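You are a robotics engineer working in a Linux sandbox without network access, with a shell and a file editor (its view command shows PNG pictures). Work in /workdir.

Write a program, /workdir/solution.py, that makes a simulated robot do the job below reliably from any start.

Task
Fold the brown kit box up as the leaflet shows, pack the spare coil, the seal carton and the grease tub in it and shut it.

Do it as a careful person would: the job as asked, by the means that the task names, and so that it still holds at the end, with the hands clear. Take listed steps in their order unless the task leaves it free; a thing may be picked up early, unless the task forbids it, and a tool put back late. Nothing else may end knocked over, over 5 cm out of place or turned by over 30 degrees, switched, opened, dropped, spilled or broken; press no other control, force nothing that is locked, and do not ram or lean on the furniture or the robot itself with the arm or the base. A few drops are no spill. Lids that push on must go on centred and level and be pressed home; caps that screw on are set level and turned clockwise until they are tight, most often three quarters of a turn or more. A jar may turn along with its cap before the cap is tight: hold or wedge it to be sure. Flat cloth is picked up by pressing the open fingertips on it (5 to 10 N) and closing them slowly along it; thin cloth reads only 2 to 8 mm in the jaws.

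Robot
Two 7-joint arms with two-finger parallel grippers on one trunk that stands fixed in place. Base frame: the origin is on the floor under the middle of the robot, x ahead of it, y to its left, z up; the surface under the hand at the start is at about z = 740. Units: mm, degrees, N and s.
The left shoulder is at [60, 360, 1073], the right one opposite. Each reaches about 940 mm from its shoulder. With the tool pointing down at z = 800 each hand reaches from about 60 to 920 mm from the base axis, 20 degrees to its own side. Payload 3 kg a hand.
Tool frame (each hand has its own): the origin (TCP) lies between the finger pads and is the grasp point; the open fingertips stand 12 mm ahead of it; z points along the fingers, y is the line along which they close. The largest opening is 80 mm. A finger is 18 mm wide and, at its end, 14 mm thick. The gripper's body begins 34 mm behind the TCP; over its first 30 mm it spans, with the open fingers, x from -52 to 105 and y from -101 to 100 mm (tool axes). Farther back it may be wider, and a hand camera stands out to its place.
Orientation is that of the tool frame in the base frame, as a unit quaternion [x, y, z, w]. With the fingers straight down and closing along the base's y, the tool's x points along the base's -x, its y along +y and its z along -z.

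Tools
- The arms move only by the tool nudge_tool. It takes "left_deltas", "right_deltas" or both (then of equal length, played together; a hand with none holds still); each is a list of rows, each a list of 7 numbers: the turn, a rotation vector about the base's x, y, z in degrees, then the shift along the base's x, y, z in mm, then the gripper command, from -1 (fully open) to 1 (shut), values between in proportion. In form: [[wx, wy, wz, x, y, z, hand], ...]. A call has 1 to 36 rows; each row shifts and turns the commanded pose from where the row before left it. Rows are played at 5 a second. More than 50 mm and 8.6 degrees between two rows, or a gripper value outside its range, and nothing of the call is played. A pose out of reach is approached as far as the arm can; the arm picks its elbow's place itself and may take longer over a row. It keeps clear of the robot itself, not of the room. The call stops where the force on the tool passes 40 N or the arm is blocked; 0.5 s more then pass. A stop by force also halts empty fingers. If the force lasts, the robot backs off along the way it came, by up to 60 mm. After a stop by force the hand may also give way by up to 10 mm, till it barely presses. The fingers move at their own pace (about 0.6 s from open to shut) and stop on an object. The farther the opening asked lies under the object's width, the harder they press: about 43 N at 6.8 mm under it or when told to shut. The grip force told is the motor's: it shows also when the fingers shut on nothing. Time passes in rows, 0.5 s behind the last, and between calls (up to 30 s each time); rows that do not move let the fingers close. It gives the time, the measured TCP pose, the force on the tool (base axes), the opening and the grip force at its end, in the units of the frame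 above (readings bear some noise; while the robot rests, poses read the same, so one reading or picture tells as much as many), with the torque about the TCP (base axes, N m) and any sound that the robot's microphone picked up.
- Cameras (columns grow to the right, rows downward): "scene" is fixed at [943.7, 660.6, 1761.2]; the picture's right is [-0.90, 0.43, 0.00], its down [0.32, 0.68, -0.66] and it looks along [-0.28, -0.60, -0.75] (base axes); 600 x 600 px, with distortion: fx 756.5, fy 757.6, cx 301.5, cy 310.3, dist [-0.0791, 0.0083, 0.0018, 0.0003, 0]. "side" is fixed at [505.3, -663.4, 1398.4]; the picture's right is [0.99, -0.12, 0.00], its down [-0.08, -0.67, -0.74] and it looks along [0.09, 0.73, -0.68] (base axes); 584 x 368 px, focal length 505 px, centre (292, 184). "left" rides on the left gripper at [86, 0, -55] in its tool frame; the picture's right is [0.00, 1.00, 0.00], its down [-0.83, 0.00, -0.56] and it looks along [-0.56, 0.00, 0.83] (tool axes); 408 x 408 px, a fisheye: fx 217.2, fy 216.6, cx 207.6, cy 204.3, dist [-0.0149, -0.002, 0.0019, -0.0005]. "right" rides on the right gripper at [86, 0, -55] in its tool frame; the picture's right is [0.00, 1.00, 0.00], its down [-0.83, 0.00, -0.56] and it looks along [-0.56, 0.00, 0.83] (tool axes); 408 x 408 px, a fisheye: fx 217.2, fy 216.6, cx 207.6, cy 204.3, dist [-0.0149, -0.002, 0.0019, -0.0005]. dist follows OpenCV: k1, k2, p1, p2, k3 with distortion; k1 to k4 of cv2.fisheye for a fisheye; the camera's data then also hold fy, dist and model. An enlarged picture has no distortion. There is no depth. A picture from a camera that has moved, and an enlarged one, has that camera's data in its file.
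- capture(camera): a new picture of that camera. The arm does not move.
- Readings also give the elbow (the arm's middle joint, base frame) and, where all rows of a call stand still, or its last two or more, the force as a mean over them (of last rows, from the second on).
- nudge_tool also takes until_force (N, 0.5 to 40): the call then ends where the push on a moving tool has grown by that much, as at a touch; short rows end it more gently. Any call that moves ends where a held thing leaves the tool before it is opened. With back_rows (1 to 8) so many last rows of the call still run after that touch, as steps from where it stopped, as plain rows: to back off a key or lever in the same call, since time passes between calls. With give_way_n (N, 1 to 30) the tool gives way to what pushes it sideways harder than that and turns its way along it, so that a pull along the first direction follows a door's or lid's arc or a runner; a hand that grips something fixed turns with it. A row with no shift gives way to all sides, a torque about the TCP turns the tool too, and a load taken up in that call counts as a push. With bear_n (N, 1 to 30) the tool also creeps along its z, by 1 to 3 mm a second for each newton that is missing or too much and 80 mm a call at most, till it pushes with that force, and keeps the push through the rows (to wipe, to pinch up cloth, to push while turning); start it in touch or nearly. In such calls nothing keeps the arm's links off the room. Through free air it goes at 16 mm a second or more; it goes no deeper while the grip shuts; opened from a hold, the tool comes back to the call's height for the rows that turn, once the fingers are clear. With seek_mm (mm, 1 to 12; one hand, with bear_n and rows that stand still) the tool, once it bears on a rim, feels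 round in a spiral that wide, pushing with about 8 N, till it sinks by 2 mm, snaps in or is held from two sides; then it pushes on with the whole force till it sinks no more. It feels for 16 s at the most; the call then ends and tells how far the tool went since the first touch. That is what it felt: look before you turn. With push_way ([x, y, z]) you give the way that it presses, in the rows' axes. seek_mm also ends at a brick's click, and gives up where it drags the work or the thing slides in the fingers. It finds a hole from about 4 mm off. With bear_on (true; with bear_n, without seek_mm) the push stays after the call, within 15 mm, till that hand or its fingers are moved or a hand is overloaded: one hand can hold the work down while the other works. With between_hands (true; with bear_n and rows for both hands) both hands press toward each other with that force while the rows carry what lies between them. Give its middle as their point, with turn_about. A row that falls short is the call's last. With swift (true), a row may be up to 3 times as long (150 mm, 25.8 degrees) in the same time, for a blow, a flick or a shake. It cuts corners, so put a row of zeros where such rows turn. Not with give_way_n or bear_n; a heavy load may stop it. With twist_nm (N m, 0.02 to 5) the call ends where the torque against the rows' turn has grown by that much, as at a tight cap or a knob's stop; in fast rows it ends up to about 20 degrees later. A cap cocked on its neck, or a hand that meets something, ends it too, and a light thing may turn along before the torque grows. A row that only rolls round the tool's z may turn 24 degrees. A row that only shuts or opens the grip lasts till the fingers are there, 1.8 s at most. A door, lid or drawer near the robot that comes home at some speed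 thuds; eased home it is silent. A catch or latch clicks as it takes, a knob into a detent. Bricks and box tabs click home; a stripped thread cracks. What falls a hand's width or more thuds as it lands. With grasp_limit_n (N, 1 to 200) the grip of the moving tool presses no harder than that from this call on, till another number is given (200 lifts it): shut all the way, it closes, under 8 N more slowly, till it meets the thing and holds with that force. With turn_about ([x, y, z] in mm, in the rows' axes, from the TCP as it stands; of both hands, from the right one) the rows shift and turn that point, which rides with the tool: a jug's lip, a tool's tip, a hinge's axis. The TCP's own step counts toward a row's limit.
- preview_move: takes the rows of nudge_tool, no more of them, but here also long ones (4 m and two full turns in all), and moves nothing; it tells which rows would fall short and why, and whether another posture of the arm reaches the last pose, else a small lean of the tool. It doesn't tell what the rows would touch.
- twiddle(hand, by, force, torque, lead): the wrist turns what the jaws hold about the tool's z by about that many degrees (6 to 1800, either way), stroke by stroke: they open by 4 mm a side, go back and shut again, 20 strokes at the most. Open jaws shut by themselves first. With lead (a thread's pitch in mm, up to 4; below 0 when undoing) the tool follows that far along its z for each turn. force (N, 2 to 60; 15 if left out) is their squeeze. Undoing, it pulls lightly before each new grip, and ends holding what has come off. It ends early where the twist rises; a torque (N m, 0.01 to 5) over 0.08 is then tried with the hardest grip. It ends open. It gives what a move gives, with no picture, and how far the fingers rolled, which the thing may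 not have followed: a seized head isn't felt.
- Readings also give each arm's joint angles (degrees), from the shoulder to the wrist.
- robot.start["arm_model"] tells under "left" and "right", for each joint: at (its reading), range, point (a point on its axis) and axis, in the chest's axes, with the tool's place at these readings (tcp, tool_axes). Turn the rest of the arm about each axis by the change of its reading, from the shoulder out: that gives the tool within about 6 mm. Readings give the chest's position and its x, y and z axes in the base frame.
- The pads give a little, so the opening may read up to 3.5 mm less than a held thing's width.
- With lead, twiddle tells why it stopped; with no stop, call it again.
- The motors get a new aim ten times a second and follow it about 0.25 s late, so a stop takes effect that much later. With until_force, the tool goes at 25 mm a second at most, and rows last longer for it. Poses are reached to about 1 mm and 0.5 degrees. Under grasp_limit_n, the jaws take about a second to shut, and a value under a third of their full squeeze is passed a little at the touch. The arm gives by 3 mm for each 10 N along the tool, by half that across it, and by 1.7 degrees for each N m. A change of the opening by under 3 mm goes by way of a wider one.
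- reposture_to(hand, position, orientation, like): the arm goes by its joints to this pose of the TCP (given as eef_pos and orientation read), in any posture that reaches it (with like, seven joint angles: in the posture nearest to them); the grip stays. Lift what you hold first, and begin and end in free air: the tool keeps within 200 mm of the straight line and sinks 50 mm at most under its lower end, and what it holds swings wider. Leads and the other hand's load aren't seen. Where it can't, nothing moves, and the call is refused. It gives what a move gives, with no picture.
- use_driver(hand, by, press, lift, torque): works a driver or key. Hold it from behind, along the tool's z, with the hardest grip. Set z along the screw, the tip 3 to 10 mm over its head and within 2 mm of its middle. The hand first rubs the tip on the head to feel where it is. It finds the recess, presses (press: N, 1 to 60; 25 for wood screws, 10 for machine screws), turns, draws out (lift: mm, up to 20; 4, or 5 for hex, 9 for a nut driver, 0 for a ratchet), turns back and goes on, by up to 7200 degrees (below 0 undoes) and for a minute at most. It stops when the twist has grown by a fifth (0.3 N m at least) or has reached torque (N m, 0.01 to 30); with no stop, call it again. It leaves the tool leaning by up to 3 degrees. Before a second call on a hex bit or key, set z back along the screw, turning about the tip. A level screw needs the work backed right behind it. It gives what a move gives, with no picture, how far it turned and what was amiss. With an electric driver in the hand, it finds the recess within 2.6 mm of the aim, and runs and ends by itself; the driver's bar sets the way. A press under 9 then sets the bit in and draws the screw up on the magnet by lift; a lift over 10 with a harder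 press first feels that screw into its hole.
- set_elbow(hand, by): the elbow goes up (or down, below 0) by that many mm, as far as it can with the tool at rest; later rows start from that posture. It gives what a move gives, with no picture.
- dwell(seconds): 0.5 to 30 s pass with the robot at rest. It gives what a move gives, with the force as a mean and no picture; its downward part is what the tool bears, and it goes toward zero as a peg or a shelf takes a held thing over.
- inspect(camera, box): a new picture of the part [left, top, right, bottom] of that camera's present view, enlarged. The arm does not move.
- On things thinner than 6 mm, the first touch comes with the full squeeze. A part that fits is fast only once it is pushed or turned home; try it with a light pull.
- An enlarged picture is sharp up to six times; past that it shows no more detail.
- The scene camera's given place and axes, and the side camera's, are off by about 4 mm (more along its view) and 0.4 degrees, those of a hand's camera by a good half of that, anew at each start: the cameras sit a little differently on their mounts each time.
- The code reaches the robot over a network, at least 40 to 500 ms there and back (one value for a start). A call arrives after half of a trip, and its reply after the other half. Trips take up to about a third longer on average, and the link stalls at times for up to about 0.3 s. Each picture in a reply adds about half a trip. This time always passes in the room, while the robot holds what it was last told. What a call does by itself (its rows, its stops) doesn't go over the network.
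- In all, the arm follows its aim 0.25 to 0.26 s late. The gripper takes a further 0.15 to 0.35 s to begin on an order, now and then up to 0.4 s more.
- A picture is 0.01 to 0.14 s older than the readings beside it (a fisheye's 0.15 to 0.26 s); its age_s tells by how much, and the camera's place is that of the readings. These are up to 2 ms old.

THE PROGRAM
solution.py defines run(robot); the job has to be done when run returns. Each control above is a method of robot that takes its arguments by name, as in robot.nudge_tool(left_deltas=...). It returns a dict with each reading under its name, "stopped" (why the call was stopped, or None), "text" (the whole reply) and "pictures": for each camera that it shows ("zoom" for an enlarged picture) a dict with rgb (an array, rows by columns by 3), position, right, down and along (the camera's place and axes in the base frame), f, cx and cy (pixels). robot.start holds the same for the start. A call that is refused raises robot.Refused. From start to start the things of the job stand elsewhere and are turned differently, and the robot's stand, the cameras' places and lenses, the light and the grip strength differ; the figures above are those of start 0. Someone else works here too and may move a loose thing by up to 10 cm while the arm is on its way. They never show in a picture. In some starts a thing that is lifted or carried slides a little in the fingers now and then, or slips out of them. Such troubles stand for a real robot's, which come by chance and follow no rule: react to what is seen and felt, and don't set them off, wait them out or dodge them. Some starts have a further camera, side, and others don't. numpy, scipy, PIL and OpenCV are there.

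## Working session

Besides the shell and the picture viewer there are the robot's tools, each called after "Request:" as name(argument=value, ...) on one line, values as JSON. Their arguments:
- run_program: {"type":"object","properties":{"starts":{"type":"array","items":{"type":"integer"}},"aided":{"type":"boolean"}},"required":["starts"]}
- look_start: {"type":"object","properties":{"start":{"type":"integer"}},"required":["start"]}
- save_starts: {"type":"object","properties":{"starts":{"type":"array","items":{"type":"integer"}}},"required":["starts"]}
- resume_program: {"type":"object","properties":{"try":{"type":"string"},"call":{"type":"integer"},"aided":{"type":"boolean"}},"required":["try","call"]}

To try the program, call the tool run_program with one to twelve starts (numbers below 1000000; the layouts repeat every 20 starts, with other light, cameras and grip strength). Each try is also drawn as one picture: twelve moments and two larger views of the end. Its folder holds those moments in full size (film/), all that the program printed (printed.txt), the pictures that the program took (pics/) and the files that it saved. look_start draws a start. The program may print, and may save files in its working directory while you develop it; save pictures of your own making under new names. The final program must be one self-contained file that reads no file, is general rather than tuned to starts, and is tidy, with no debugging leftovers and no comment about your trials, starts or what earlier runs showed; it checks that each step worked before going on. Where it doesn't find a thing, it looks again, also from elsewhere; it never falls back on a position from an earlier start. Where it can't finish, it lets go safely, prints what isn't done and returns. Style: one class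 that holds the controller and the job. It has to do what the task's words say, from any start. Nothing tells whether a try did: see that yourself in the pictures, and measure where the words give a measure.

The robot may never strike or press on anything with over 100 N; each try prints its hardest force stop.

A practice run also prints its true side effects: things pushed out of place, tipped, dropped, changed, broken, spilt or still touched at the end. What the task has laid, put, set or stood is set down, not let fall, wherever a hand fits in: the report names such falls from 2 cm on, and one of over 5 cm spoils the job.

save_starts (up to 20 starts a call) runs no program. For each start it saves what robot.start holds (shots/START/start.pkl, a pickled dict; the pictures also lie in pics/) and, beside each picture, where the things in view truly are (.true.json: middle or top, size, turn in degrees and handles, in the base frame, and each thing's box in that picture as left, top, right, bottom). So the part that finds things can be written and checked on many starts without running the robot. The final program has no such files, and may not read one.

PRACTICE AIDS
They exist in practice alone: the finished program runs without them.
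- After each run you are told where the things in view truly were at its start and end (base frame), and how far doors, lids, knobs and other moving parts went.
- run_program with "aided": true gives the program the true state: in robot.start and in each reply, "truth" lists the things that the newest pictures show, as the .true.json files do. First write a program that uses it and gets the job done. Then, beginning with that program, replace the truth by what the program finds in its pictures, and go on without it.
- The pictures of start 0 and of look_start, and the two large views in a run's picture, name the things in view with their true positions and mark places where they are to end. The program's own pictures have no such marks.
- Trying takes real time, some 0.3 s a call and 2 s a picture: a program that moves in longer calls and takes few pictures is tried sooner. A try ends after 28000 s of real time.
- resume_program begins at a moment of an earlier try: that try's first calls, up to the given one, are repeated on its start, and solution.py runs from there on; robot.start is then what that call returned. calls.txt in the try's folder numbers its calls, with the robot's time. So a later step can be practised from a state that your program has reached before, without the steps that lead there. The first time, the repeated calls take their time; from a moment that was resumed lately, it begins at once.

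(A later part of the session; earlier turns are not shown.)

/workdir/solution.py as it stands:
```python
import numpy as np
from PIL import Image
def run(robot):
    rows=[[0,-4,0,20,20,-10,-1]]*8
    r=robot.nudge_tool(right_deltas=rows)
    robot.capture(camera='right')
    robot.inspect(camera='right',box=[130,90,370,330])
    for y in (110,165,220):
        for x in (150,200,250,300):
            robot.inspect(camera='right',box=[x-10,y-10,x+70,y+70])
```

View /tmp/m.png

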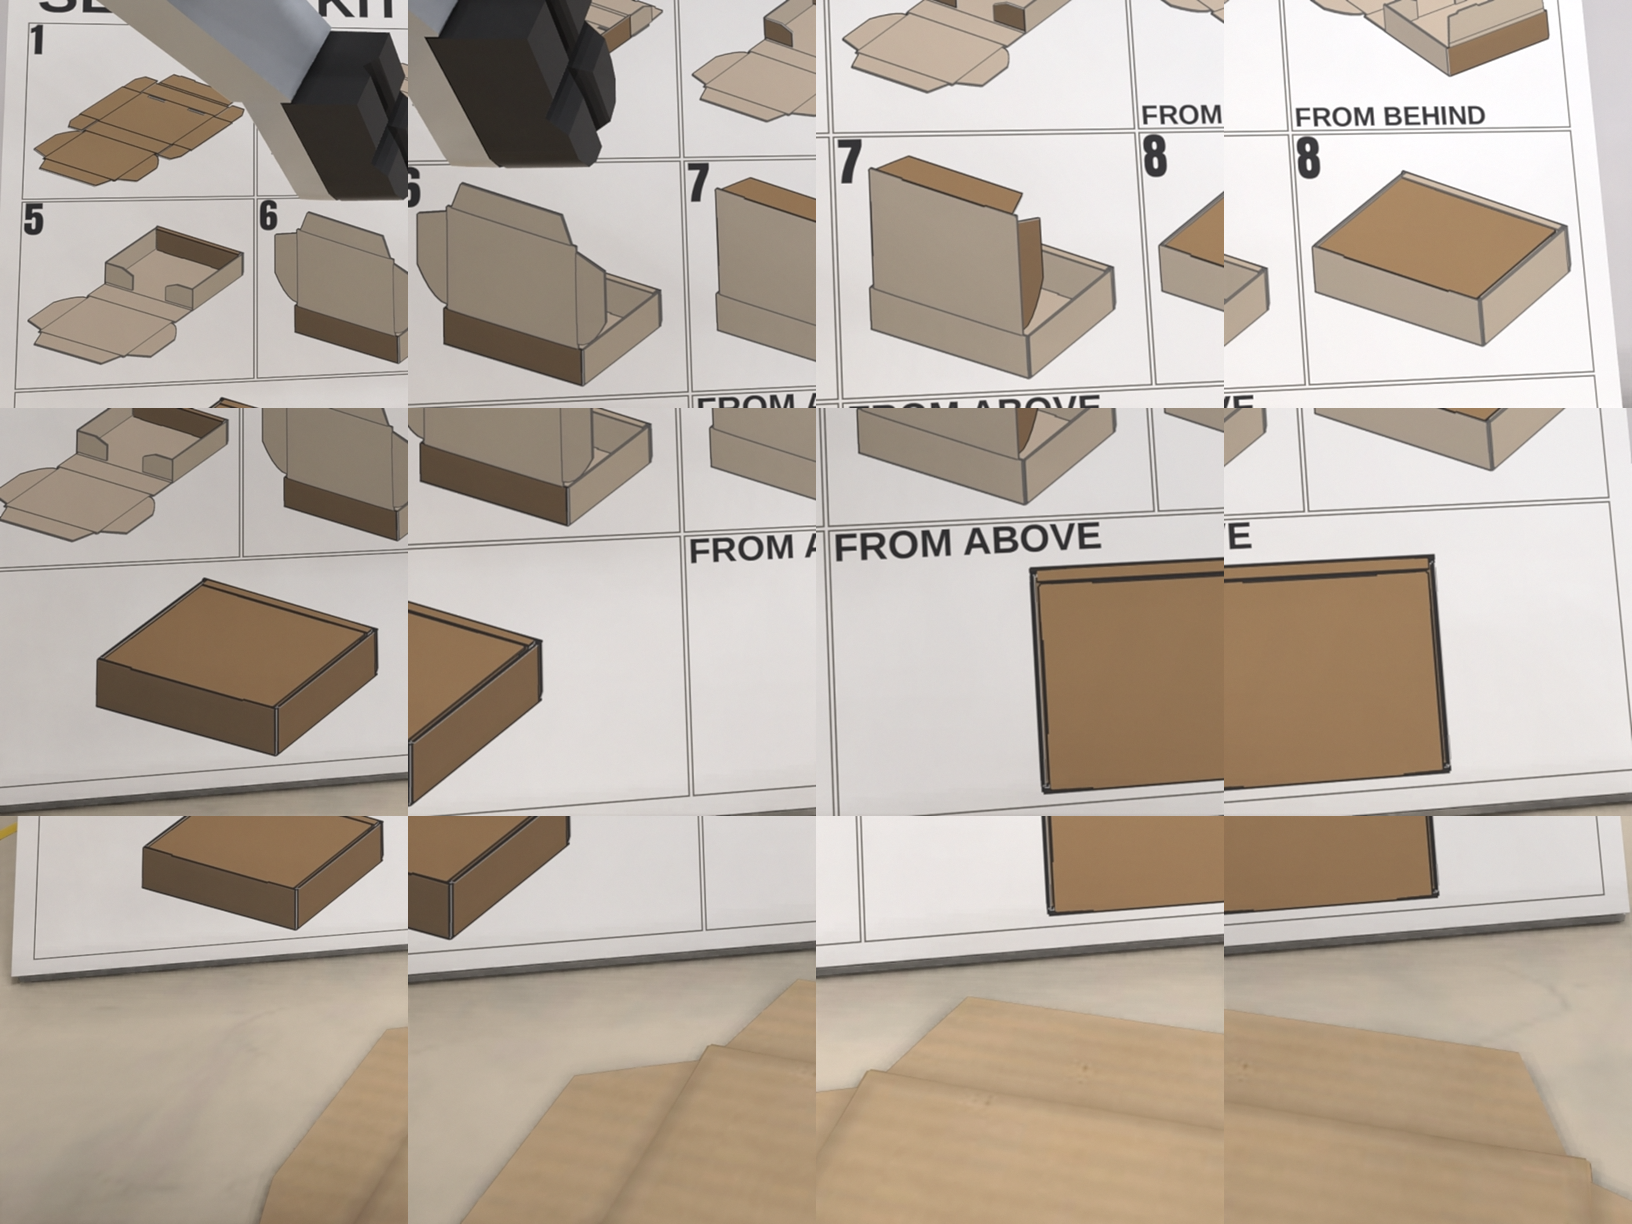

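View /tmp/m1.png

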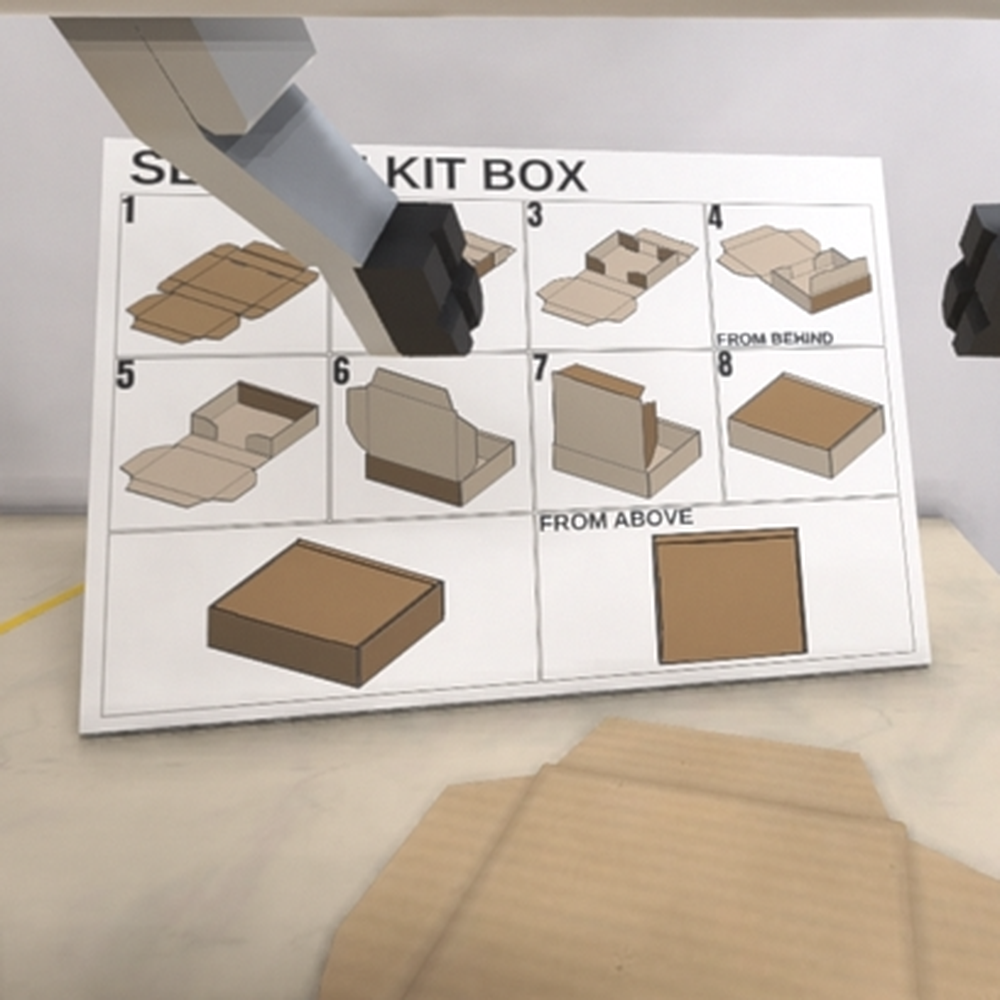

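```bash
cd /workdir; python3 - <<'EOF'
import json,glob,pickle
import numpy as np
for i in range(20):
    T={}
    for f in glob.glob(f'shots/{i}/pics/*.true.json'):
        for t in json.load(open(f))['things']: T[t['name']]=t
    d=pickle.load(open(f'shots/{i}/start.pkl','rb'))
    s=f"{i:2d} "
    for n in ['brown kit box','spare coil','seal carton','grease tub','leaflet']:
        t=T.get(n)
        s+=(f"{n.split()[-1]} {[int(x) for x in t['centre']]} {[int(x) for x in t['size']]} {int(t['yaw'])} | " if t else f'{n} ? |')
    print(s)
    print('     ',list(d['pictures']),d['left_eef_pos'],d['right_eef_pos'],d['chest position'],d['arm_model']['left']['point'][0], d['pictures']['scene']['position'], d['pictures']['left']['rgb'].shape, d['pictures']['left']['f'])
names={}
for i in range(20):
    T={}
    for f in glob.glob(f'shots/{i}/pics/*.true.json'):
        for t in json.load(open(f))['things']: T[t['name']]=t
    b=T.get('brown kit box')
    if not b: continue
    for n,t in T.items():
        if n.startswith('brown') and 'pivot' in t:
            ax=None
            a=np.radians(b['yaw']+90); R=np.array([[np.cos(a),np.sin(a),0],[-np.sin(a),np.cos(a),0],[0,0,1]])
            c=np.array(b['centre'])
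            names.setdefault(n,[]).append(np.r_[R@(np.array(t['centre'])-c),R@(np.array(t['pivot'])-c),R@np.array(t['axis']),t['shut_open'], R@(np.array(t['handles'][0])-c) if 'handles' in t else [0,0,0]])
        elif not n.startswith('brown'): names.setdefault('_'+n,[])
np.set_printoptions(precision=1,suppress=True,linewidth=200)
for n,v in sorted(names.items()):
    if v: print(n,len(v),np.mean(v,0),np.std(v,0).max())
    else: print(n,end=', ')
EOF
```

```text
 0 box [551, -33, 741] [163, 138, 3] -101 | coil [527, 181, 754] [36, 44, 28] 120 | carton [693, 196, 753] [60, 40, 26] 73 | tub [635, -268, 754] [44, 44, 27] 151 | leaflet ? |
      ['scene', 'right', 'left', 'side'] [503.8, 248.2, 1048.3] [539.1, -240.8, 1024.3] [0.0, 0.0, 1072.9] [60.0, 360.0, 0.0] [ 943.7  660.6 1761.2] (408, 408, 3) 217.2
 1 box [390, -89, 741] [163, 138, 3] -114 | coil [427, 167, 754] [36, 44, 28] -111 | carton [531, 97, 753] [60, 40, 26] -155 | tub [425, -312, 754] [44, 44, 27] 148 | leaflet ? |
      ['scene', 'right', 'left', 'side'] [594.8, 128.2, 1055.2] [518.5, -329.8, 1057.7] [-0.0, -0.0, 1072.9] [60.0, 360.0, 0.0] [  98.4 -986.3 2167. ] (408, 408, 3) 217.2
 2 box [473, -91, 741] [163, 138, 3] -87 | coil [474, 64, 754] [36, 44, 28] 155 | carton [621, 98, 753] [60, 40, 26] 0 | tub [370, -325, 754] [44, 44, 27] 88 | leaflet ? |
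      ['scene', 'right', 'left', 'side'] [563.4, 190.7, 1014.1] [500.3, -335.1, 992.5] [0.2, -0.1, 1073.1] [60.0, 360.0, 0.0] [-108.9  348.8 1451.4] (408, 408, 3) 217.2
 3 box [412, -26, 741] [163, 138, 3] -23 | coil [663, 337, 754] [36, 44, 28] 160 | carton [359, 291, 753] [60, 40, 26] 37 | tub [563, -177, 754] [44, 44, 27] 168 | leaflet ? |
      ['scene', 'right', 'left', 'side'] [550.7, 260.6, 1032.3] [632.6, -229.8, 1041.1] [-0.2, 0.2, 1073.0] [60.0, 360.0, 0.0] [ -61.8 -297.  1424. ] (408, 408, 3) 217.2
 4 box [573, 26, 741] [163, 138, 3] -104 | coil [573, 183, 754] [36, 44, 28] 147 | carton [719, 180, 753] [60, 40, 26] -41 | tub [629, -245, 754] [44, 44, 27] 106 | leaflet ? |
      ['scene', 'right', 'left', 'side'] [536.0, 215.9, 1001.2] [641.7, -209.7, 1076.1] [0.0, 0.0, 1073.0] [60.0, 360.0, 0.0] [ 117.1 1244.  1689.9] (408, 408, 3) 217.2
 5 box [458, -85, 741] [163, 138, 3] -102 | coil [360, 112, 754] [36, 44, 28] 30 | carton [637, 60, 753] [60, 40, 26] 18 | tub [516, -310, 754] [44, 44, 27] 111 | leaflet [858, -210, 873] [420, 193, 265] -89 | 
      ['scene', 'right', 'left', 'side'] [596.3, 129.4, 996.2] [624.8, -309.3, 994.9] [-0.1, 0.0, 1073.0] [60.0, 360.0, 0.0] [  75.3 -932.5 1757.2] (408, 408, 3) 217.2
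 6 box [501, -19, 741] [163, 138, 3] -81 | coil [554, 274, 754] [36, 44, 28] -129 | carton [448, 188, 753] [60, 40, 26] 98 | tub [731, -208, 754] [44, 44, 27] 0 | leaflet ? |
      ['scene', 'right', 'left', 'side'] [548.6, 320.2, 990.2] [593.5, -220.0, 1045.3] [-0.2, -0.0, 1073.1] [60.0, 360.0, 0.0] [ 362.5 -962.7 1474.8] (408, 408, 3) 217.2
 7 box [469, 36, 741] [163, 138, 3] -83 | coil [591, 187, 754] [36, 44, 28] -26 | carton [377, 203, 753] [60, 40, 26] -110 | tub [458, -159, 754] [44, 44, 27] 169 | leaflet ? |
      ['scene', 'right', 'left', 'side'] [532.1, 318.7, 1027.4] [601.6, -237.9, 1064.8] [-0.1, -0.0, 1073.0] [60.0, 360.0, 0.0] [ 223.  -906.4 1527.5] (408, 408, 3) 217.2
 8 box [548, 43, 741] [163, 138, 3] -120 | coil [686, 205, 754] [36, 44, 28] 122 | carton [546, 239, 753] [60, 40, 26] 4 | tub [505, -140, 754] [44, 44, 27] -63 | leaflet ? |
      ['scene', 'right', 'left', 'side'] [568.2, 283.0, 996.3] [612.1, -205.7, 1040.7] [0.2, -0.1, 1072.9] [60.0, 360.0, 0.0] [  -91.2 -1545.9  2070.8] (408, 408, 3) 217.2
 9 box [448, -30, 741] [163, 138, 3] -119 | coil [700, 80, 754] [36, 44, 28] -46 | carton [676, 196, 753] [60, 40, 26] 65 | tub [482, -263, 754] [44, 44, 27] 146 | leaflet ? |
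      ['scene', 'right', 'left', 'side'] [576.3, 290.7, 1081.1] [604.8, -308.2, 1036.3] [-0.1, 0.0, 1073.0] [60.0, 360.0, 0.0] [ 143.2  637.  1366.6] (408, 408, 3) 217.2
10 box [515, -59, 741] [163, 138, 3] -95 | coil [565, 165, 754] [36, 44, 28] -142 | carton [715, 163, 753] [60, 40, 26] 172 | tub [574, -288, 754] [44, 44, 27] 76 | leaflet ? |
      ['scene', 'right', 'left', 'side'] [502.6, 217.0, 993.2] [589.7, -226.7, 1073.8] [-0.1, 0.0, 1073.1] [60.0, 360.0, 0.0] [ 932.2  255.7 1570.9] (408, 408, 3) 217.2
11 box [622, -6, 741] [163, 138, 3] -156 | coil [424, 155, 754] [36, 44, 28] -179 | carton [663, 307, 753] [60, 40, 26] 137 | tub [458, -99, 754] [44, 44, 27] -92 | leaflet ? |
      ['scene', 'right', 'left', 'side'] [591.6, 285.0, 1048.2] [643.6, -225.8, 1025.0] [-0.0, -0.0, 1072.9] [60.0, 360.0, 0.0] [  31.8 -881.  1661.4] (408, 408, 3) 217.2
12 box [478, 80, 741] [163, 138, 3] -84 | coil [373, 263, 754] [36, 44, 28] -15 | carton [573, 278, 753] [60, 40, 26] -40 | tub [412, -257, 754] [44, 44, 27] -128 | leaflet ? |
      ['scene', 'right', 'left', 'side'] [460.5, 288.7, 1042.8] [481.4, -59.8, 1039.7] [0.0, 0.0, 1073.1] [60.0, 360.0, 0.0] [ 211.8 -683.5 1394.5] (408, 408, 3) 217.2
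13 box [588, -136, 741] [163, 138, 3] -88 | coil [616, 134, 754] [36, 44, 28] 9 | carton [493, 162, 753] [60, 40, 26] 170 | tub [653, -320, 754] [44, 44, 27] -125 | leaflet ? |
      ['scene', 'right', 'left', 'side'] [633.2, 256.5, 1010.2] [532.7, -292.6, 977.6] [-0.1, -0.1, 1073.1] [60.0, 360.0, 0.0] [  -23.1 -1275.3  1781.7] (408, 408, 3) 217.2
14 box [589, 60, 741] [163, 138, 3] -110 | coil [456, 232, 754] [36, 44, 28] -113 | carton [534, 322, 753] [60, 40, 26] -36 | tub [526, -262, 754] [44, 44, 27] 34 | leaflet ? |
      ['scene', 'right', 'left', 'side'] [584.2, 369.4, 1000.8] [668.1, -124.8, 1013.9] [-0.1, 0.1, 1072.9] [60.0, 360.0, 0.0] [ 482.6 -666.7 1410.8] (408, 408, 3) 217.2
15 box [464, -97, 741] [163, 138, 3] -78 | coil [431, 193, 754] [36, 44, 28] 3 | carton [602, 189, 753] [60, 40, 26] 127 | tub [601, -244, 754] [44, 44, 27] 30 | leaflet ? |
      ['scene', 'right', 'left', 'side'] [609.0, 182.5, 1078.9] [538.2, -225.3, 1044.8] [-0.1, 0.1, 1073.0] [60.0, 360.0, 0.0] [  93.3 -772.7 1813.9] (408, 408, 3) 217.2
16 box [399, -71, 741] [163, 138, 3] -125 | coil [670, 158, 754] [36, 44, 28] -61 | carton [581, 73, 753] [60, 40, 26] 7 | tub [550, -339, 754] [44, 44, 27] 68 | leaflet ? |
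      ['scene', 'right', 'left', 'side'] [655.1, 233.0, 979.2] [500.7, -319.2, 1046.1] [-0.1, 0.0, 1073.1] [60.0, 360.0, 0.0] [ 175.6  589.1 1323. ] (408, 408, 3) 217.2
17 box [480, -23, 741] [163, 138, 3] -87 | coil [395, 175, 754] [36, 44, 28] 60 | carton [680, 170, 753] [60, 40, 26] 151 | tub [609, -229, 754] [44, 44, 27] -6 | leaflet ? |
      ['scene', 'right', 'left', 'side'] [596.2, 208.9, 1050.6] [615.6, -191.3, 1080.6] [-0.1, 0.2, 1072.9] [60.0, 360.0, 0.0] [ 140.6 -674.9 1341.7] (408, 408, 3) 217.2
18 box [707, -101, 741] [163, 138, 3] 87 | coil [563, 164, 754] [36, 44, 28] -12 | carton [679, 137, 753] [60, 40, 26] 109 | tub [618, -287, 754] [44, 44, 27] 105 | leaflet ? |
      ['scene', 'right', 'left', 'side'] [495.7, 166.2, 1032.5] [534.6, -300.3, 982.9] [0.0, 0.0, 1073.0] [60.0, 360.0, 0.0] [  193.9 -1327.2  1791.9] (408, 408, 3) 217.2
19 box [547, -63, 741] [163, 138, 3] -103 | coil [745, 145, 754] [36, 44, 28] -26 | carton [470, 219, 753] [60, 40, 26] -147 | tub [506, -337, 754] [44, 44, 27] 171 | leaflet ? |
      ['scene', 'right', 'left', 'side'] [508.5, 157.5, 1007.1] [532.4, -242.7, 1064.9] [0.1, 0.2, 1072.8] [60.0, 360.0, 0.0] [ -58.9 -959.2 1504.9] (408, 408, 3) 217.2
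_core insert, _grease tub, _guide pillar, _leaflet, _lifting eye, _locating ring, _pin holder, _return spring, _seal carton, _spacer block, _spare coil, _sprue bush, brown kit box back wall 4 [90.9  0.1  0.  69.   0.1  0.   0.  -1.   0.  90.   0.   0.   0.   0. ] 0.6013991825783285
brown kit box front wall 4 [-90.7  -0.1   0.  -69.3   0.1   0.   -0.    1.    0.   90.    0.    0.    0.    0. ] 0.46312376346936207
brown kit box inner wall 1 [-140.2    0.1    0.  -118.6    0.3    0.    -0.     1.     0.    90.     0.  -153.5   -0.1    0. ] 0.0
brown kit box left back ear 7 [ 89.6 103.2   0.   65.3 104.1   0.    0.   -1.    0.   90.    0.  107.7  94.3   0. ] 0.8432501814049383
brown kit box left front ear 5 [ -92.8  103.     0.   -66.1  104.     0.    -0.     1.     0.    90.     0.  -114.3   94.1    0. ] 0.7317526932407582
brown kit box left lid wing 5 [178.4  93.8   0.  175.8  77.8   0.    1.    0.    0.   90.    0.  188.  104.6   0. ] 0.9290240966656743
brown kit box left side 9 [ -0.5 103.4   0.   -0.3  81.6   0.    1.    0.    0.   90.    0.    0.    0.    0. ] 0.7747968755523624
brown kit box lid 6 [176.3   0.7   0.  112.3   0.5   0.    0.   -1.    0.   90.    0.    0.    0.    0. ] 1.0836404939203055
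brown kit box lid flap 6 [257.4   1.1   0.  240.2   0.8   0.    0.   -1.    0.   90.    0.  267.2   1.    0. ] 1.3611017963071705
brown kit box right back ear 12 [  90.  -102.9    0.    65.7 -103.9    0.     0.    -1.     0.    90.     0.   108.3  -98.8    0. ] 0.7466080208886535
brown kit box right front ear 6 [ -93.  -102.9    0.   -65.9 -103.6    0.     0.     1.     0.    90.     0.  -113.9  -98.5    0. ] 0.6163372185779997
brown kit box right lid wing 12 [ 179.   -93.     0.   176.3  -76.8    0.    -1.    -0.     0.    90.     0.   188.6 -103.9    0. ] 1.1861427092390144
brown kit box right side 6 [  -0.4 -103.1    0.    -0.1  -81.2    0.    -1.     0.     0.    90.     0.     0.     0.     0. ] 0.5694501984374527
brown kit box wall top 2 [-115.7   -0.     0.  -112.5   -0.3    0.    -0.     1.     0.    90.     0.     0.     0.     0. ] 0.25517906984892846
```

View /tmp/m1.png

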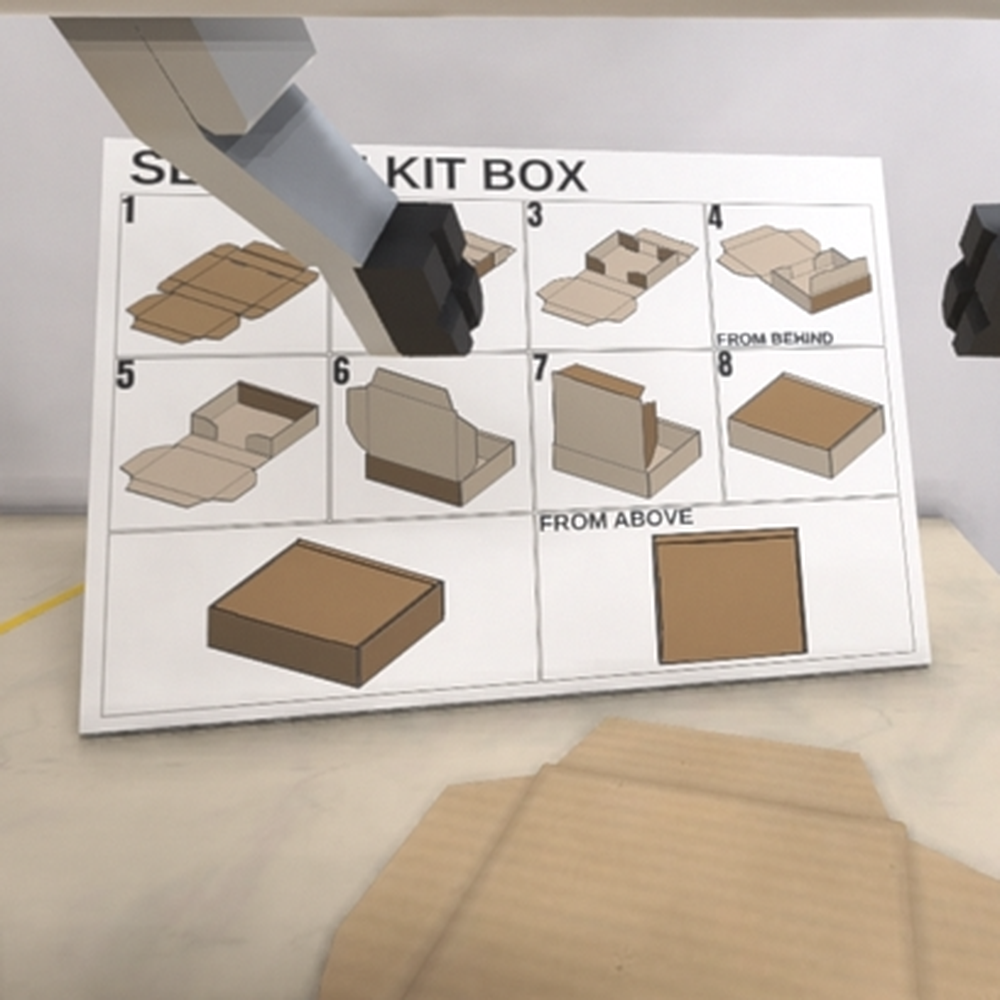

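```bash
cd /workdir; python3 - <<'EOF'
from PIL import Image
ims=[Image.open(f'/workdir/shots/{i}/pics/000_scene.png') for i in range(20)]
W=Image.new('RGB',(400*4,400*3))
for j in range(10):
    W.paste(ims[10+j].resize((400,400)),((j%4)*400,(j//4)*400))
W.save(f'/tmp/m2.png')
EOF
```

```text
(no output)
```

View /tmp/m2.png

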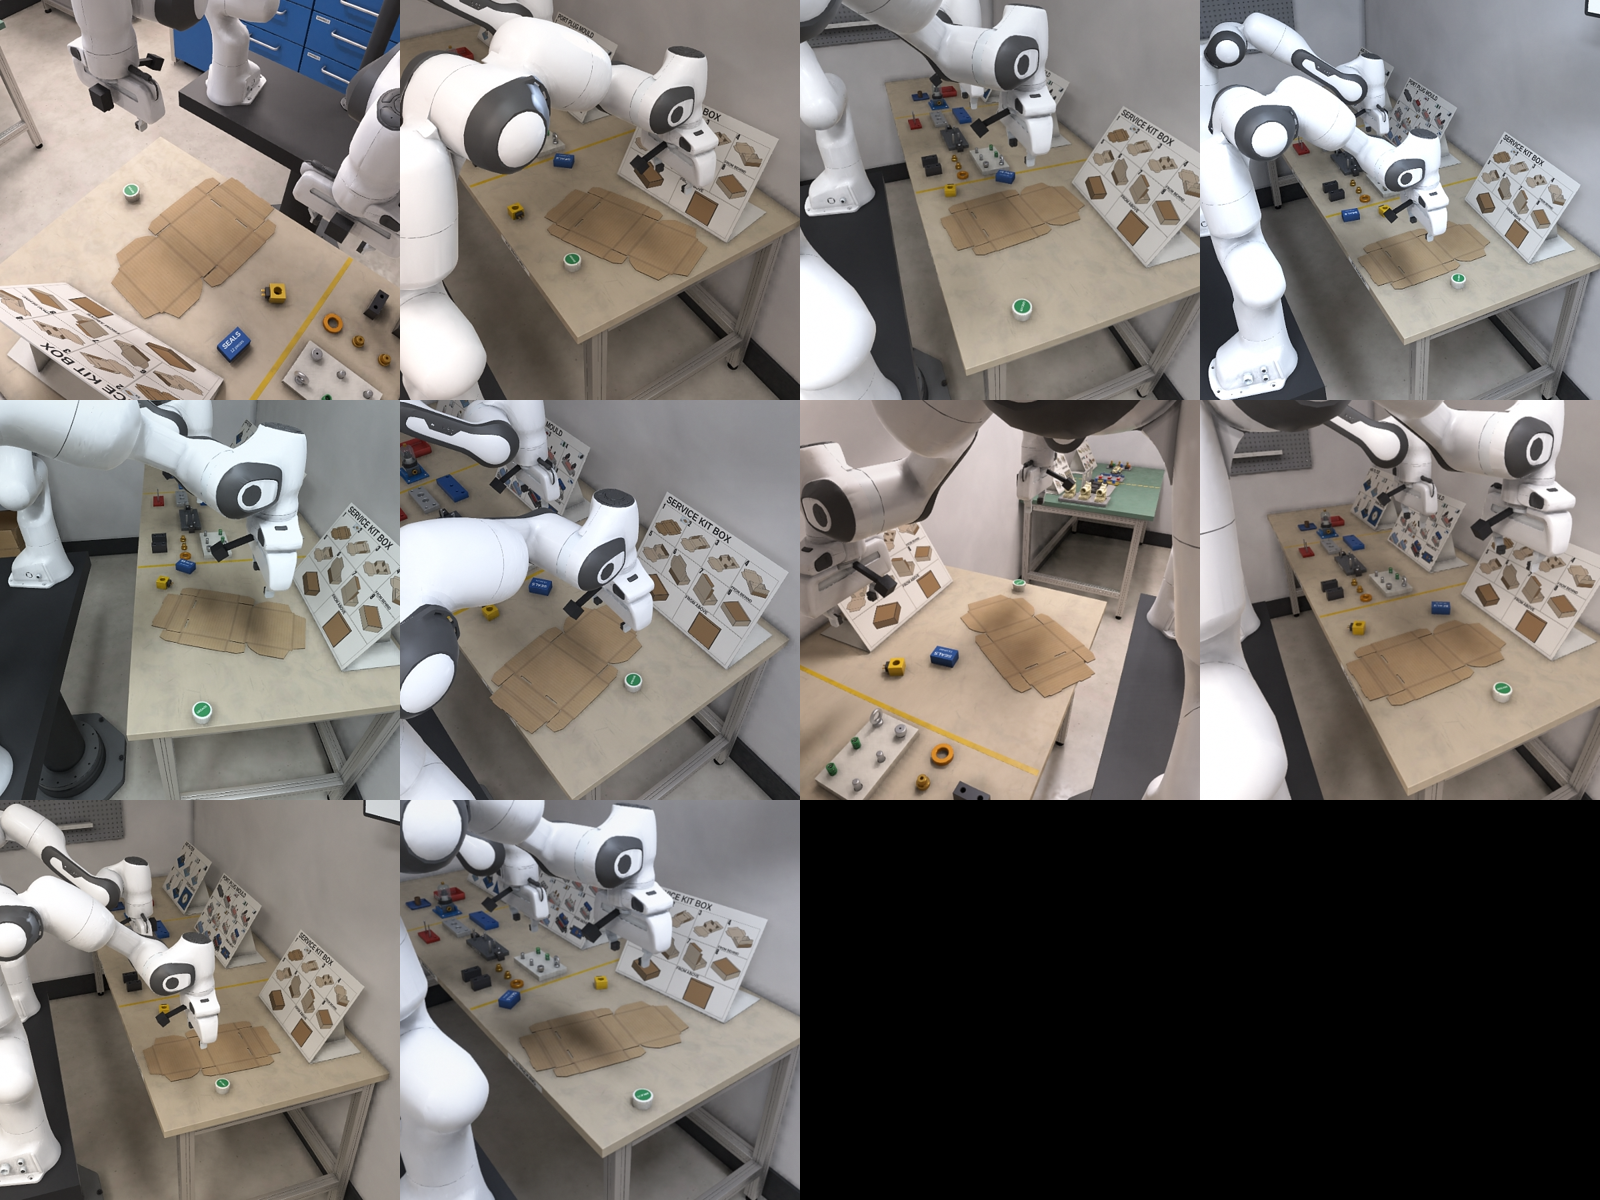

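```bash
mkdir -p /workdir/dev; cd /workdir; cat > dev/base.py <<'EOF'
import numpy as np, cv2, pickle
from scipy.spatial.transform import Rotation as Rot
np.set_printoptions(precision=1,suppress=True,linewidth=200)
DOWN=np.array([[-1.,0,0],[0,1,0],[0,0,-1]])
def rx(a): return Rot.from_euler('x',a,degrees=True).as_matrix()
def ry(a): return Rot.from_euler('y',a,degrees=True).as_matrix()
def rz(a): return Rot.from_euler('z',a,degrees=True).as_matrix()
class B:
    def __init__(s,robot):
        s.r=robot; s.last=robot.start; s.g={'left':-1,'right':-1}
    def pose(s,h):
        return np.array(s.last[h+'_eef_pos']),Rot.from_quat(s.last[h+'_orientation']).as_matrix()
    def go(s,step=40,turn=8,kw={},**t):
        """t: hand=(p,R,g)"""
        n=1; D={}
        for h,(p,R,g) in t.items():
            p0,R0=s.pose(h)
            p=p0 if p is None else np.array(p,float); R=R0 if R is None else R
            w=np.degrees(Rot.from_matrix(R@R0.T).as_rotvec())
            if g is not None: s.g[h]=g
            D[h]=(w,p-p0); n=max(n,int(np.ceil(np.linalg.norm(w)/turn)),int(np.ceil(np.linalg.norm(p-p0)/step)))
        k=0
        while k<n:
            m=min(36,n-k); k+=m
            a={h+'_deltas':[[*map(float,w/n),*map(float,d/n),float(s.g[h])]]*m for h,(w,d) in D.items()}
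            s.last=s.r.nudge_tool(**a,**kw)
            if s.last['stopped']: print('STOP',s.last['stopped']); break
        return s.last
    def snap(s,cam,name,box=None):
        r=s.r.capture(camera=cam) if box is None else s.r.inspect(camera=cam,box=box)
        p=list(r['pictures'].values())[0]
        pickle.dump((p,r.get('truth')),open(name+'.pkl','wb'))
        cv2.imwrite(name+'.png',p['rgb'][:,:,::-1])
        return r
EOF
cat dev/base.py > solution.py; cat >> solution.py <<'EOF'
def run(robot):
    b=B(robot)
    b.go(right=([700,-80,985],ry(-32)@DOWN,1))
    b.go(right=([760,-30,1010],ry(-32)@DOWN,-1))
    b.snap('right','leaf')
    for i,x in enumerate((130,190,250)):
        b.snap('right',f'leaf{i}',[x,150,x+100,250])
    # camera straight down over blank
    R=rz(-11.3)@ry(34.25)@DOWN
    for i,u in enumerate((-110,0,100,200)):
        c=np.array([551,-33,741+190])+rz(-11.3)@[u,0,0]
        b.go(right=(c-R@[86,0,-55],R,-1))
        b.snap('right',f'top{i}')
        b.snap('right',f'topz{i}',[97,40,317,260])
        b.snap('right',f'topl{i}',[60,120,210,270])
        b.snap('right',f'topr{i}',[205,120,355,270])
        print(b.last['text'])
EOF
```

```text
(no output)
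```

Request:
run_program(starts=[0], aided=true)

```text
start 0: the program ran to its end; ended at 20 s after 26 calls; force stops 0; side effects: none; picture: runs/004_start0/film.png
truly, at the start (base frame, mm): brown kit box middle [551.0, -33.0, 741.0], turned -101.0 degrees; spare coil middle [527.0, 181.0, 754.0], turned 120.0 degrees; brown kit box inside top [553.0, -34.0, 743.0], turned -101.0 degrees; seal carton middle [693.0, 196.0, 753.0], turned 73.0 degrees; grease tub middle [635.0, -268.0, 754.0], turned 151.0 degrees; brown kit box right side middle [530.0, -134.0, 741.0], turned to 0.0 degrees (shut 90.0, open 0.0); brown kit box right back ear middle [619.0, -152.0, 741.0], turned to 0.0 degrees (shut 90.0, open 0.0); brown kit box right front ear middle [440.0, -116.0, 741.0], turned to -0.0 degrees (shut 90.0, open 0.0); brown kit box right lid wing middle [708.0, -160.0, 741.0], turned to 0.0 degrees (shut 90.0, open 0.0); locating ring middle [538.0, 402.0, 745.0], turned 90.0 degrees; sprue bush middle [628.0, 407.0, 761.0], turned -90.0 degrees; brown kit box left front ear middle [481.0, 86.0, 741.0], turned to -0.0 degrees (shut 90.0, open 0.0); brown kit box back wall middle [640.0, -51.0, 741.0], turned to -0.0 degrees (shut 90.0, open 0.0); brown kit box left side middle [572.0, 68.0, 741.0], turned to 0.0 degrees (shut 90.0, open 0.0); spacer block middle [443.0, 457.0, 757.0], turned -90.0 degrees; lifting eye middle [688.0, 407.0, 773.0], turned -90.0 degrees
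truly, at the end (base frame, mm): brown kit box middle [551.0, -33.0, 741.0], turned -101.0 degrees; spare coil middle [527.0, 181.0, 754.0], turned 120.0 degrees; brown kit box inside top [553.0, -34.0, 743.0], turned -101.0 degrees; seal carton middle [693.0, 196.0, 753.0], turned 73.0 degrees; grease tub middle [635.0, -268.0, 754.0], turned 151.0 degrees; brown kit box lid middle [724.0, -68.0, 741.0], turned to 0.0 degrees (shut 90.0, open 0.0); brown kit box back wall middle [640.0, -51.0, 741.0], turned to -0.0 degrees (shut 90.0, open 0.0); brown kit box left lid wing middle [745.0, 22.0, 741.0], turned to 0.0 degrees (shut 90.0, open 0.0); brown kit box right lid wing middle [708.0, -160.0, 741.0], turned to 0.0 degrees (shut 90.0, open 0.0); brown kit box lid flap middle [803.0, -84.0, 741.0], turned to 0.0 degrees (shut 90.0, open 0.0); brown kit box left back ear middle [660.0, 50.0, 741.0], turned to 0.0 degrees (shut 90.0, open 0.0); brown kit box right back ear middle [619.0, -152.0, 741.0], turned to 0.0 degrees (shut 90.0, open 0.0); brown kit box left side middle [572.0, 68.0, 741.0], turned to 0.0 degrees (shut 90.0, open 0.0); brown kit box right side middle [530.0, -134.0, 741.0], turned to 0.0 degrees (shut 90.0, open 0.0); leaflet middle [940.0, 20.0, 873.0], turned -82.0 degrees; brown kit box front wall middle [462.0, -15.0, 741.0], turned to -0.0 degrees (shut 90.0, open 0.0)
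truly, parts that move: brown kit box right side turns from 90 (shut) to 0 (open) degrees: 0 at the start, 0 to 0 on the way, 0 at the end; brown kit box right back ear turns from 90 (shut) to 0 (open) degrees: 0 at the start, 0 to 0 on the way, 0 at the end; brown kit box right front ear turns from 90 (shut) to 0 (open) degrees: -0 at the start, -0 to -0 on the way, -0 at the end; brown kit box right lid wing turns from 90 (shut) to 0 (open) degrees: 0 at the start, 0 to 0 on the way, 0 at the end; brown kit box left front ear turns from 90 (shut) to 0 (open) degrees: -0 at the start, -0 to -0 on the way, -0 at the end; brown kit box back wall turns from 90 (shut) to 0 (open) degrees: -0 at the start, -0 to -0 on the way, -0 at the end; brown kit box left side turns from 90 (shut) to 0 (open) degrees: 0 at the start, 0 to 0 on the way, 0 at the end; brown kit box lid turns from 90 (shut) to 0 (open) degrees: 0 at the start, 0 to 0 on the way, 0 at the end
[0.0, 1.0, 0.0001], [0.0, -0.0001, 1.0]]
time_s: 11.3
left_eef_pos: [503.8, 248.0, 1048.4]
left_orientation: [0.0, 1.0, 0.0, 0.0]
left_force: [-0.7, 0.8, -0.1]
left_wrist_torque: [-0.01, -0.03, -0.01]
left_gripper_width: 79.7
left_grasp_force: 0.1
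left_joint angles: [5.8, -14.0, 8.1, 137.5, 2.3, 56.3, 12.4]
left_elbow: [61.9, 349.5, 1398.9]
right_eef_pos: [589.0, -37.6, 835.4]
right_orientation: [0.093, 0.951, 0.027, -0.294]
right_force: [-0.3, 0.3, -0.4]
right_wrist_torque: [0.01, 0.03, 0.0]
right_gripper_width: 79.8
right_grasp_force: 0.0
right_joint angles: [11.1, 48.2, 18.7, 83.5, 6.7, 78.0, 35.5]
right_elbow: [335.7, -278.4, 1225.3]
right joints allow a turn about the tool's z of: [90.0, -270.0]
chest position: [-0.2, 0.1, 1072.9]
chest axes: [[1.0, 0.0, 0.0002], [0.0, 1.0, -0.0001], [-0.0002, 0.0001, 1.0]]
time_s: 14.7
left_eef_pos: [503.8, 247.9, 1048.4]
left_orientation: [0.0, 1.0, 0.0, 0.0]
left_force: [-0.5, 0.3, -0.7]
left_wrist_torque: [-0.01, 0.0, 0.0]
left_gripper_width: 79.7
left_grasp_force: 0.1
left_joint angles: [5.8, -14.0, 8.1, 137.5, 2.3, 56.4, 12.4]
left_elbow: [61.9, 349.5, 1398.9]
right_eef_pos: [689.2, -60.7, 840.9]
right_orientation: [0.098, 0.951, 0.029, -0.292]
right_force: [-0.8, 0.0, 0.0]
right_wrist_torque: [0.02, -0.04, 0.06]
right_gripper_width: 79.8
right_grasp_force: 0.1
right_joint angles: [14.0, 71.2, 15.7, 38.6, 3.7, 99.7, 34.4]
right_elbow: [368.6, -260.0, 1100.4]
right joints allow a turn about the tool's z of: [90.0, -250.0]
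chest position: [-0.2, 0.1, 1072.9]
chest axes: [[1.0, 0.0, 0.0002], [0.0, 1.0, -0.0001], [-0.0002, 0.0001, 1.0]]
time_s: 17.7
left_eef_pos: [503.9, 248.0, 1048.3]
left_orientation: [0.0, 1.0, 0.0, 0.0]
left_force: [-0.3, 0.9, 0.4]
left_wrist_torque: [0.02, 0.03, -0.02]
left_gripper_width: 79.7
left_grasp_force: 0.1
left_joint angles: [5.8, -14.0, 8.1, 137.5, 2.3, 56.4, 12.4]
left_elbow: [61.9, 349.5, 1398.9]
right_eef_pos: [692.8, -61.5, 840.2]
right_orientation: [0.098, 0.951, 0.028, -0.292]
right_force: [-0.4, 0.9, -0.7]
right_wrist_torque: [-0.02, 0.01, 0.0]
right_gripper_width: 79.8
right_grasp_force: 0.0
right_joint angles: [15.0, 75.4, 15.6, 30.7, 3.5, 103.3, 34.6]
right_elbow: [371.7, -252.8, 1075.8]
right hand out of reach, approached as far as the arm can: row 1 (row 1: the arm is stretched; short by 29.0 mm and 0.0 degrees)
right joints allow a turn about the tool's z of: [80.0, -250.0]
chest position: [0.0, 0.0, 1072.9]
chest axes: [[1.0, 0.0, 0.0], [0.0, 1.0, 0.0], [0.0, 0.0, 1.0]]
```

```bash
cd /workdir; cat > dev/mont.py <<'EOF'
import sys,glob
from PIL import Image, ImageDraw
import os
# usage: mont.py cols size files...
cols=int(sys.argv[1]); sz=int(sys.argv[2]); fs=sys.argv[3:]
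rows=(len(fs)+cols-1)//cols
W=Image.new('RGB',(cols*sz,rows*sz))
for j,f in enumerate(fs):
    im=Image.open(f).convert('RGB'); k=sz/max(im.size); im=im.resize((int(im.width*k),int(im.height*k)),Image.LANCZOS)
    ImageDraw.Draw(im).text((3,3),os.path.basename(f)[:-4],fill=(255,0,0))
    W.paste(im,((j%cols)*sz,(j//cols)*sz))
W.save('/tmp/m.png')
EOF
cd runs/004_start0; ls; python3 ../../dev/mont.py 4 408 leaf.png leaf0.png leaf1.png leaf2.png top0.png topz0.png topl0.png topr0.png top2.png topz2.png topl2.png topr2.png
```

```text
calls.txt
film
film.png
leaf.pkl
leaf.png
leaf0.pkl
leaf0.png
leaf1.pkl
leaf1.png
leaf2.pkl
leaf2.png
pics
printed.txt
solution.py
top0.pkl
top0.png
top1.pkl
top1.png
top2.pkl
top2.png
top3.pkl
top3.png
topl0.pkl
topl0.png
topl1.pkl
topl1.png
topl2.pkl
topl2.png
topl3.pkl
topl3.png
topr0.pkl
topr0.png
topr1.pkl
topr1.png
topr2.pkl
topr2.png
topr3.pkl
topr3.png
topz0.pkl
topz0.png
topz1.pkl
topz1.png
topz2.pkl
topz2.png
topz3.pkl
topz3.png
```

View /tmp/m.png

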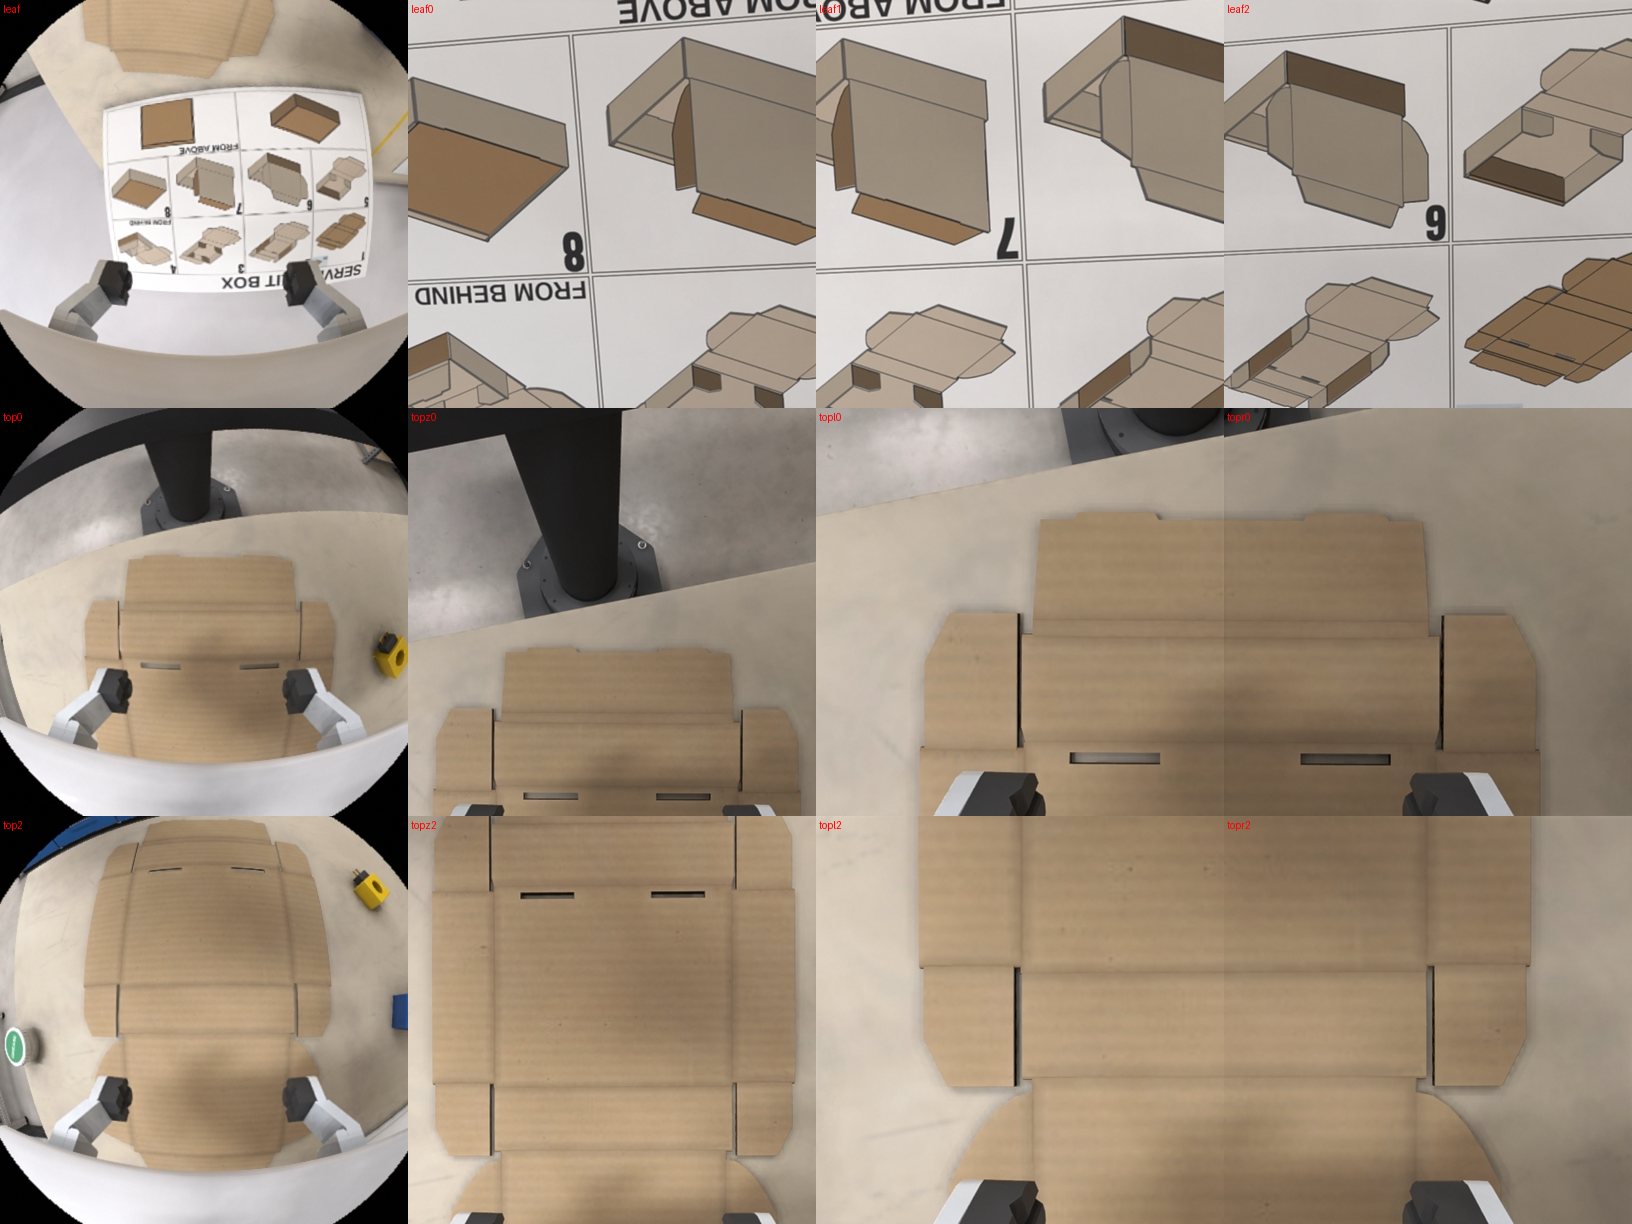

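```bash
cd /workdir; cat > dev/cam.py <<'EOF'
import numpy as np, cv2
def project(pic,P):
    d=np.asarray(P,float)-pic['position']
    x,y,z=d@pic['right'],d@pic['down'],d@pic['along']
    m=pic.get('model'); k=pic.get('dist')
    if m=='fisheye':
        r=np.hypot(x,y)+1e-9; t=np.arctan2(r,z)
        s=t*(1+k[0]*t**2+k[1]*t**4+k[2]*t**6+k[3]*t**8)/r
        a,b=x*s,y*s
    else:
        a,b=x/z,y/z
        if k is not None:
            r2=a*a+b*b; s=1+k[0]*r2+k[1]*r2**2+k[4]*r2**3
            a,b=a*s+2*k[2]*a*b+k[3]*(r2+2*a*a),b*s+k[2]*(r2+2*b*b)+2*k[3]*a*b
    return np.stack([pic['f']*a+pic['cx'],pic.get('fy',pic['f'])*b+pic['cy']],-1)
def ortho(pic,c,yaw,us,vs,z,off=-0.5):
    U,V=np.meshgrid(us,vs); a=np.radians(yaw)
    P=np.stack([c[0]+U*np.cos(a)-V*np.sin(a),c[1]+U*np.sin(a)+V*np.cos(a),U*0+z],-1)
    q=(project(pic,P)+off).astype(np.float32)
    return cv2.remap(pic['rgb'],q[...,0],q[...,1],cv2.INTER_CUBIC)
EOF
cd dev; python3 - <<'EOF'
import pickle,numpy as np,cv2
from cam import *
S=3.5
us=np.arange(-180,290,1/S); vs=np.arange(140,-140,-1/S)
out=None
for n in ['top3','topz3','topz2','topz1','topz0','topl0','topr0']:
    p,t=pickle.load(open(f'../runs/004_start0/{n}.pkl','rb'))
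    o=ortho(p,[551,-33],-11.4,us,vs,743)
    if out is None: out=o
    else:
        q=dict(p); m=np.full_like(p['rgb'],255); m[350:]=0; q['rgb']=m
        m=ortho(q,[551,-33],-11.4,us,vs,743)[...,0]>250
        out[m]=o[m]
out=np.ascontiguousarray(out)
for u in range(-180,290,10):
    x=int((u+180)*S); cv2.line(out,(x,0),(x,8 if u%50 else 20),(255,0,0),1)
    if u%50==0: cv2.putText(out,str(u),(x,32),0,0.5,(255,0,0),1)
for v in range(-140,140,10):
    y=int((140-v)*S); cv2.line(out,(0,y),(8 if v%50 else 20,y),(255,0,0),1)
    if v%50==0: cv2.putText(out,str(v),(22,y),0,0.5,(255,0,0),1)
cv2.imwrite('/tmp/m.png',out[...,::-1])
EOF
```

```text
(no output)
```

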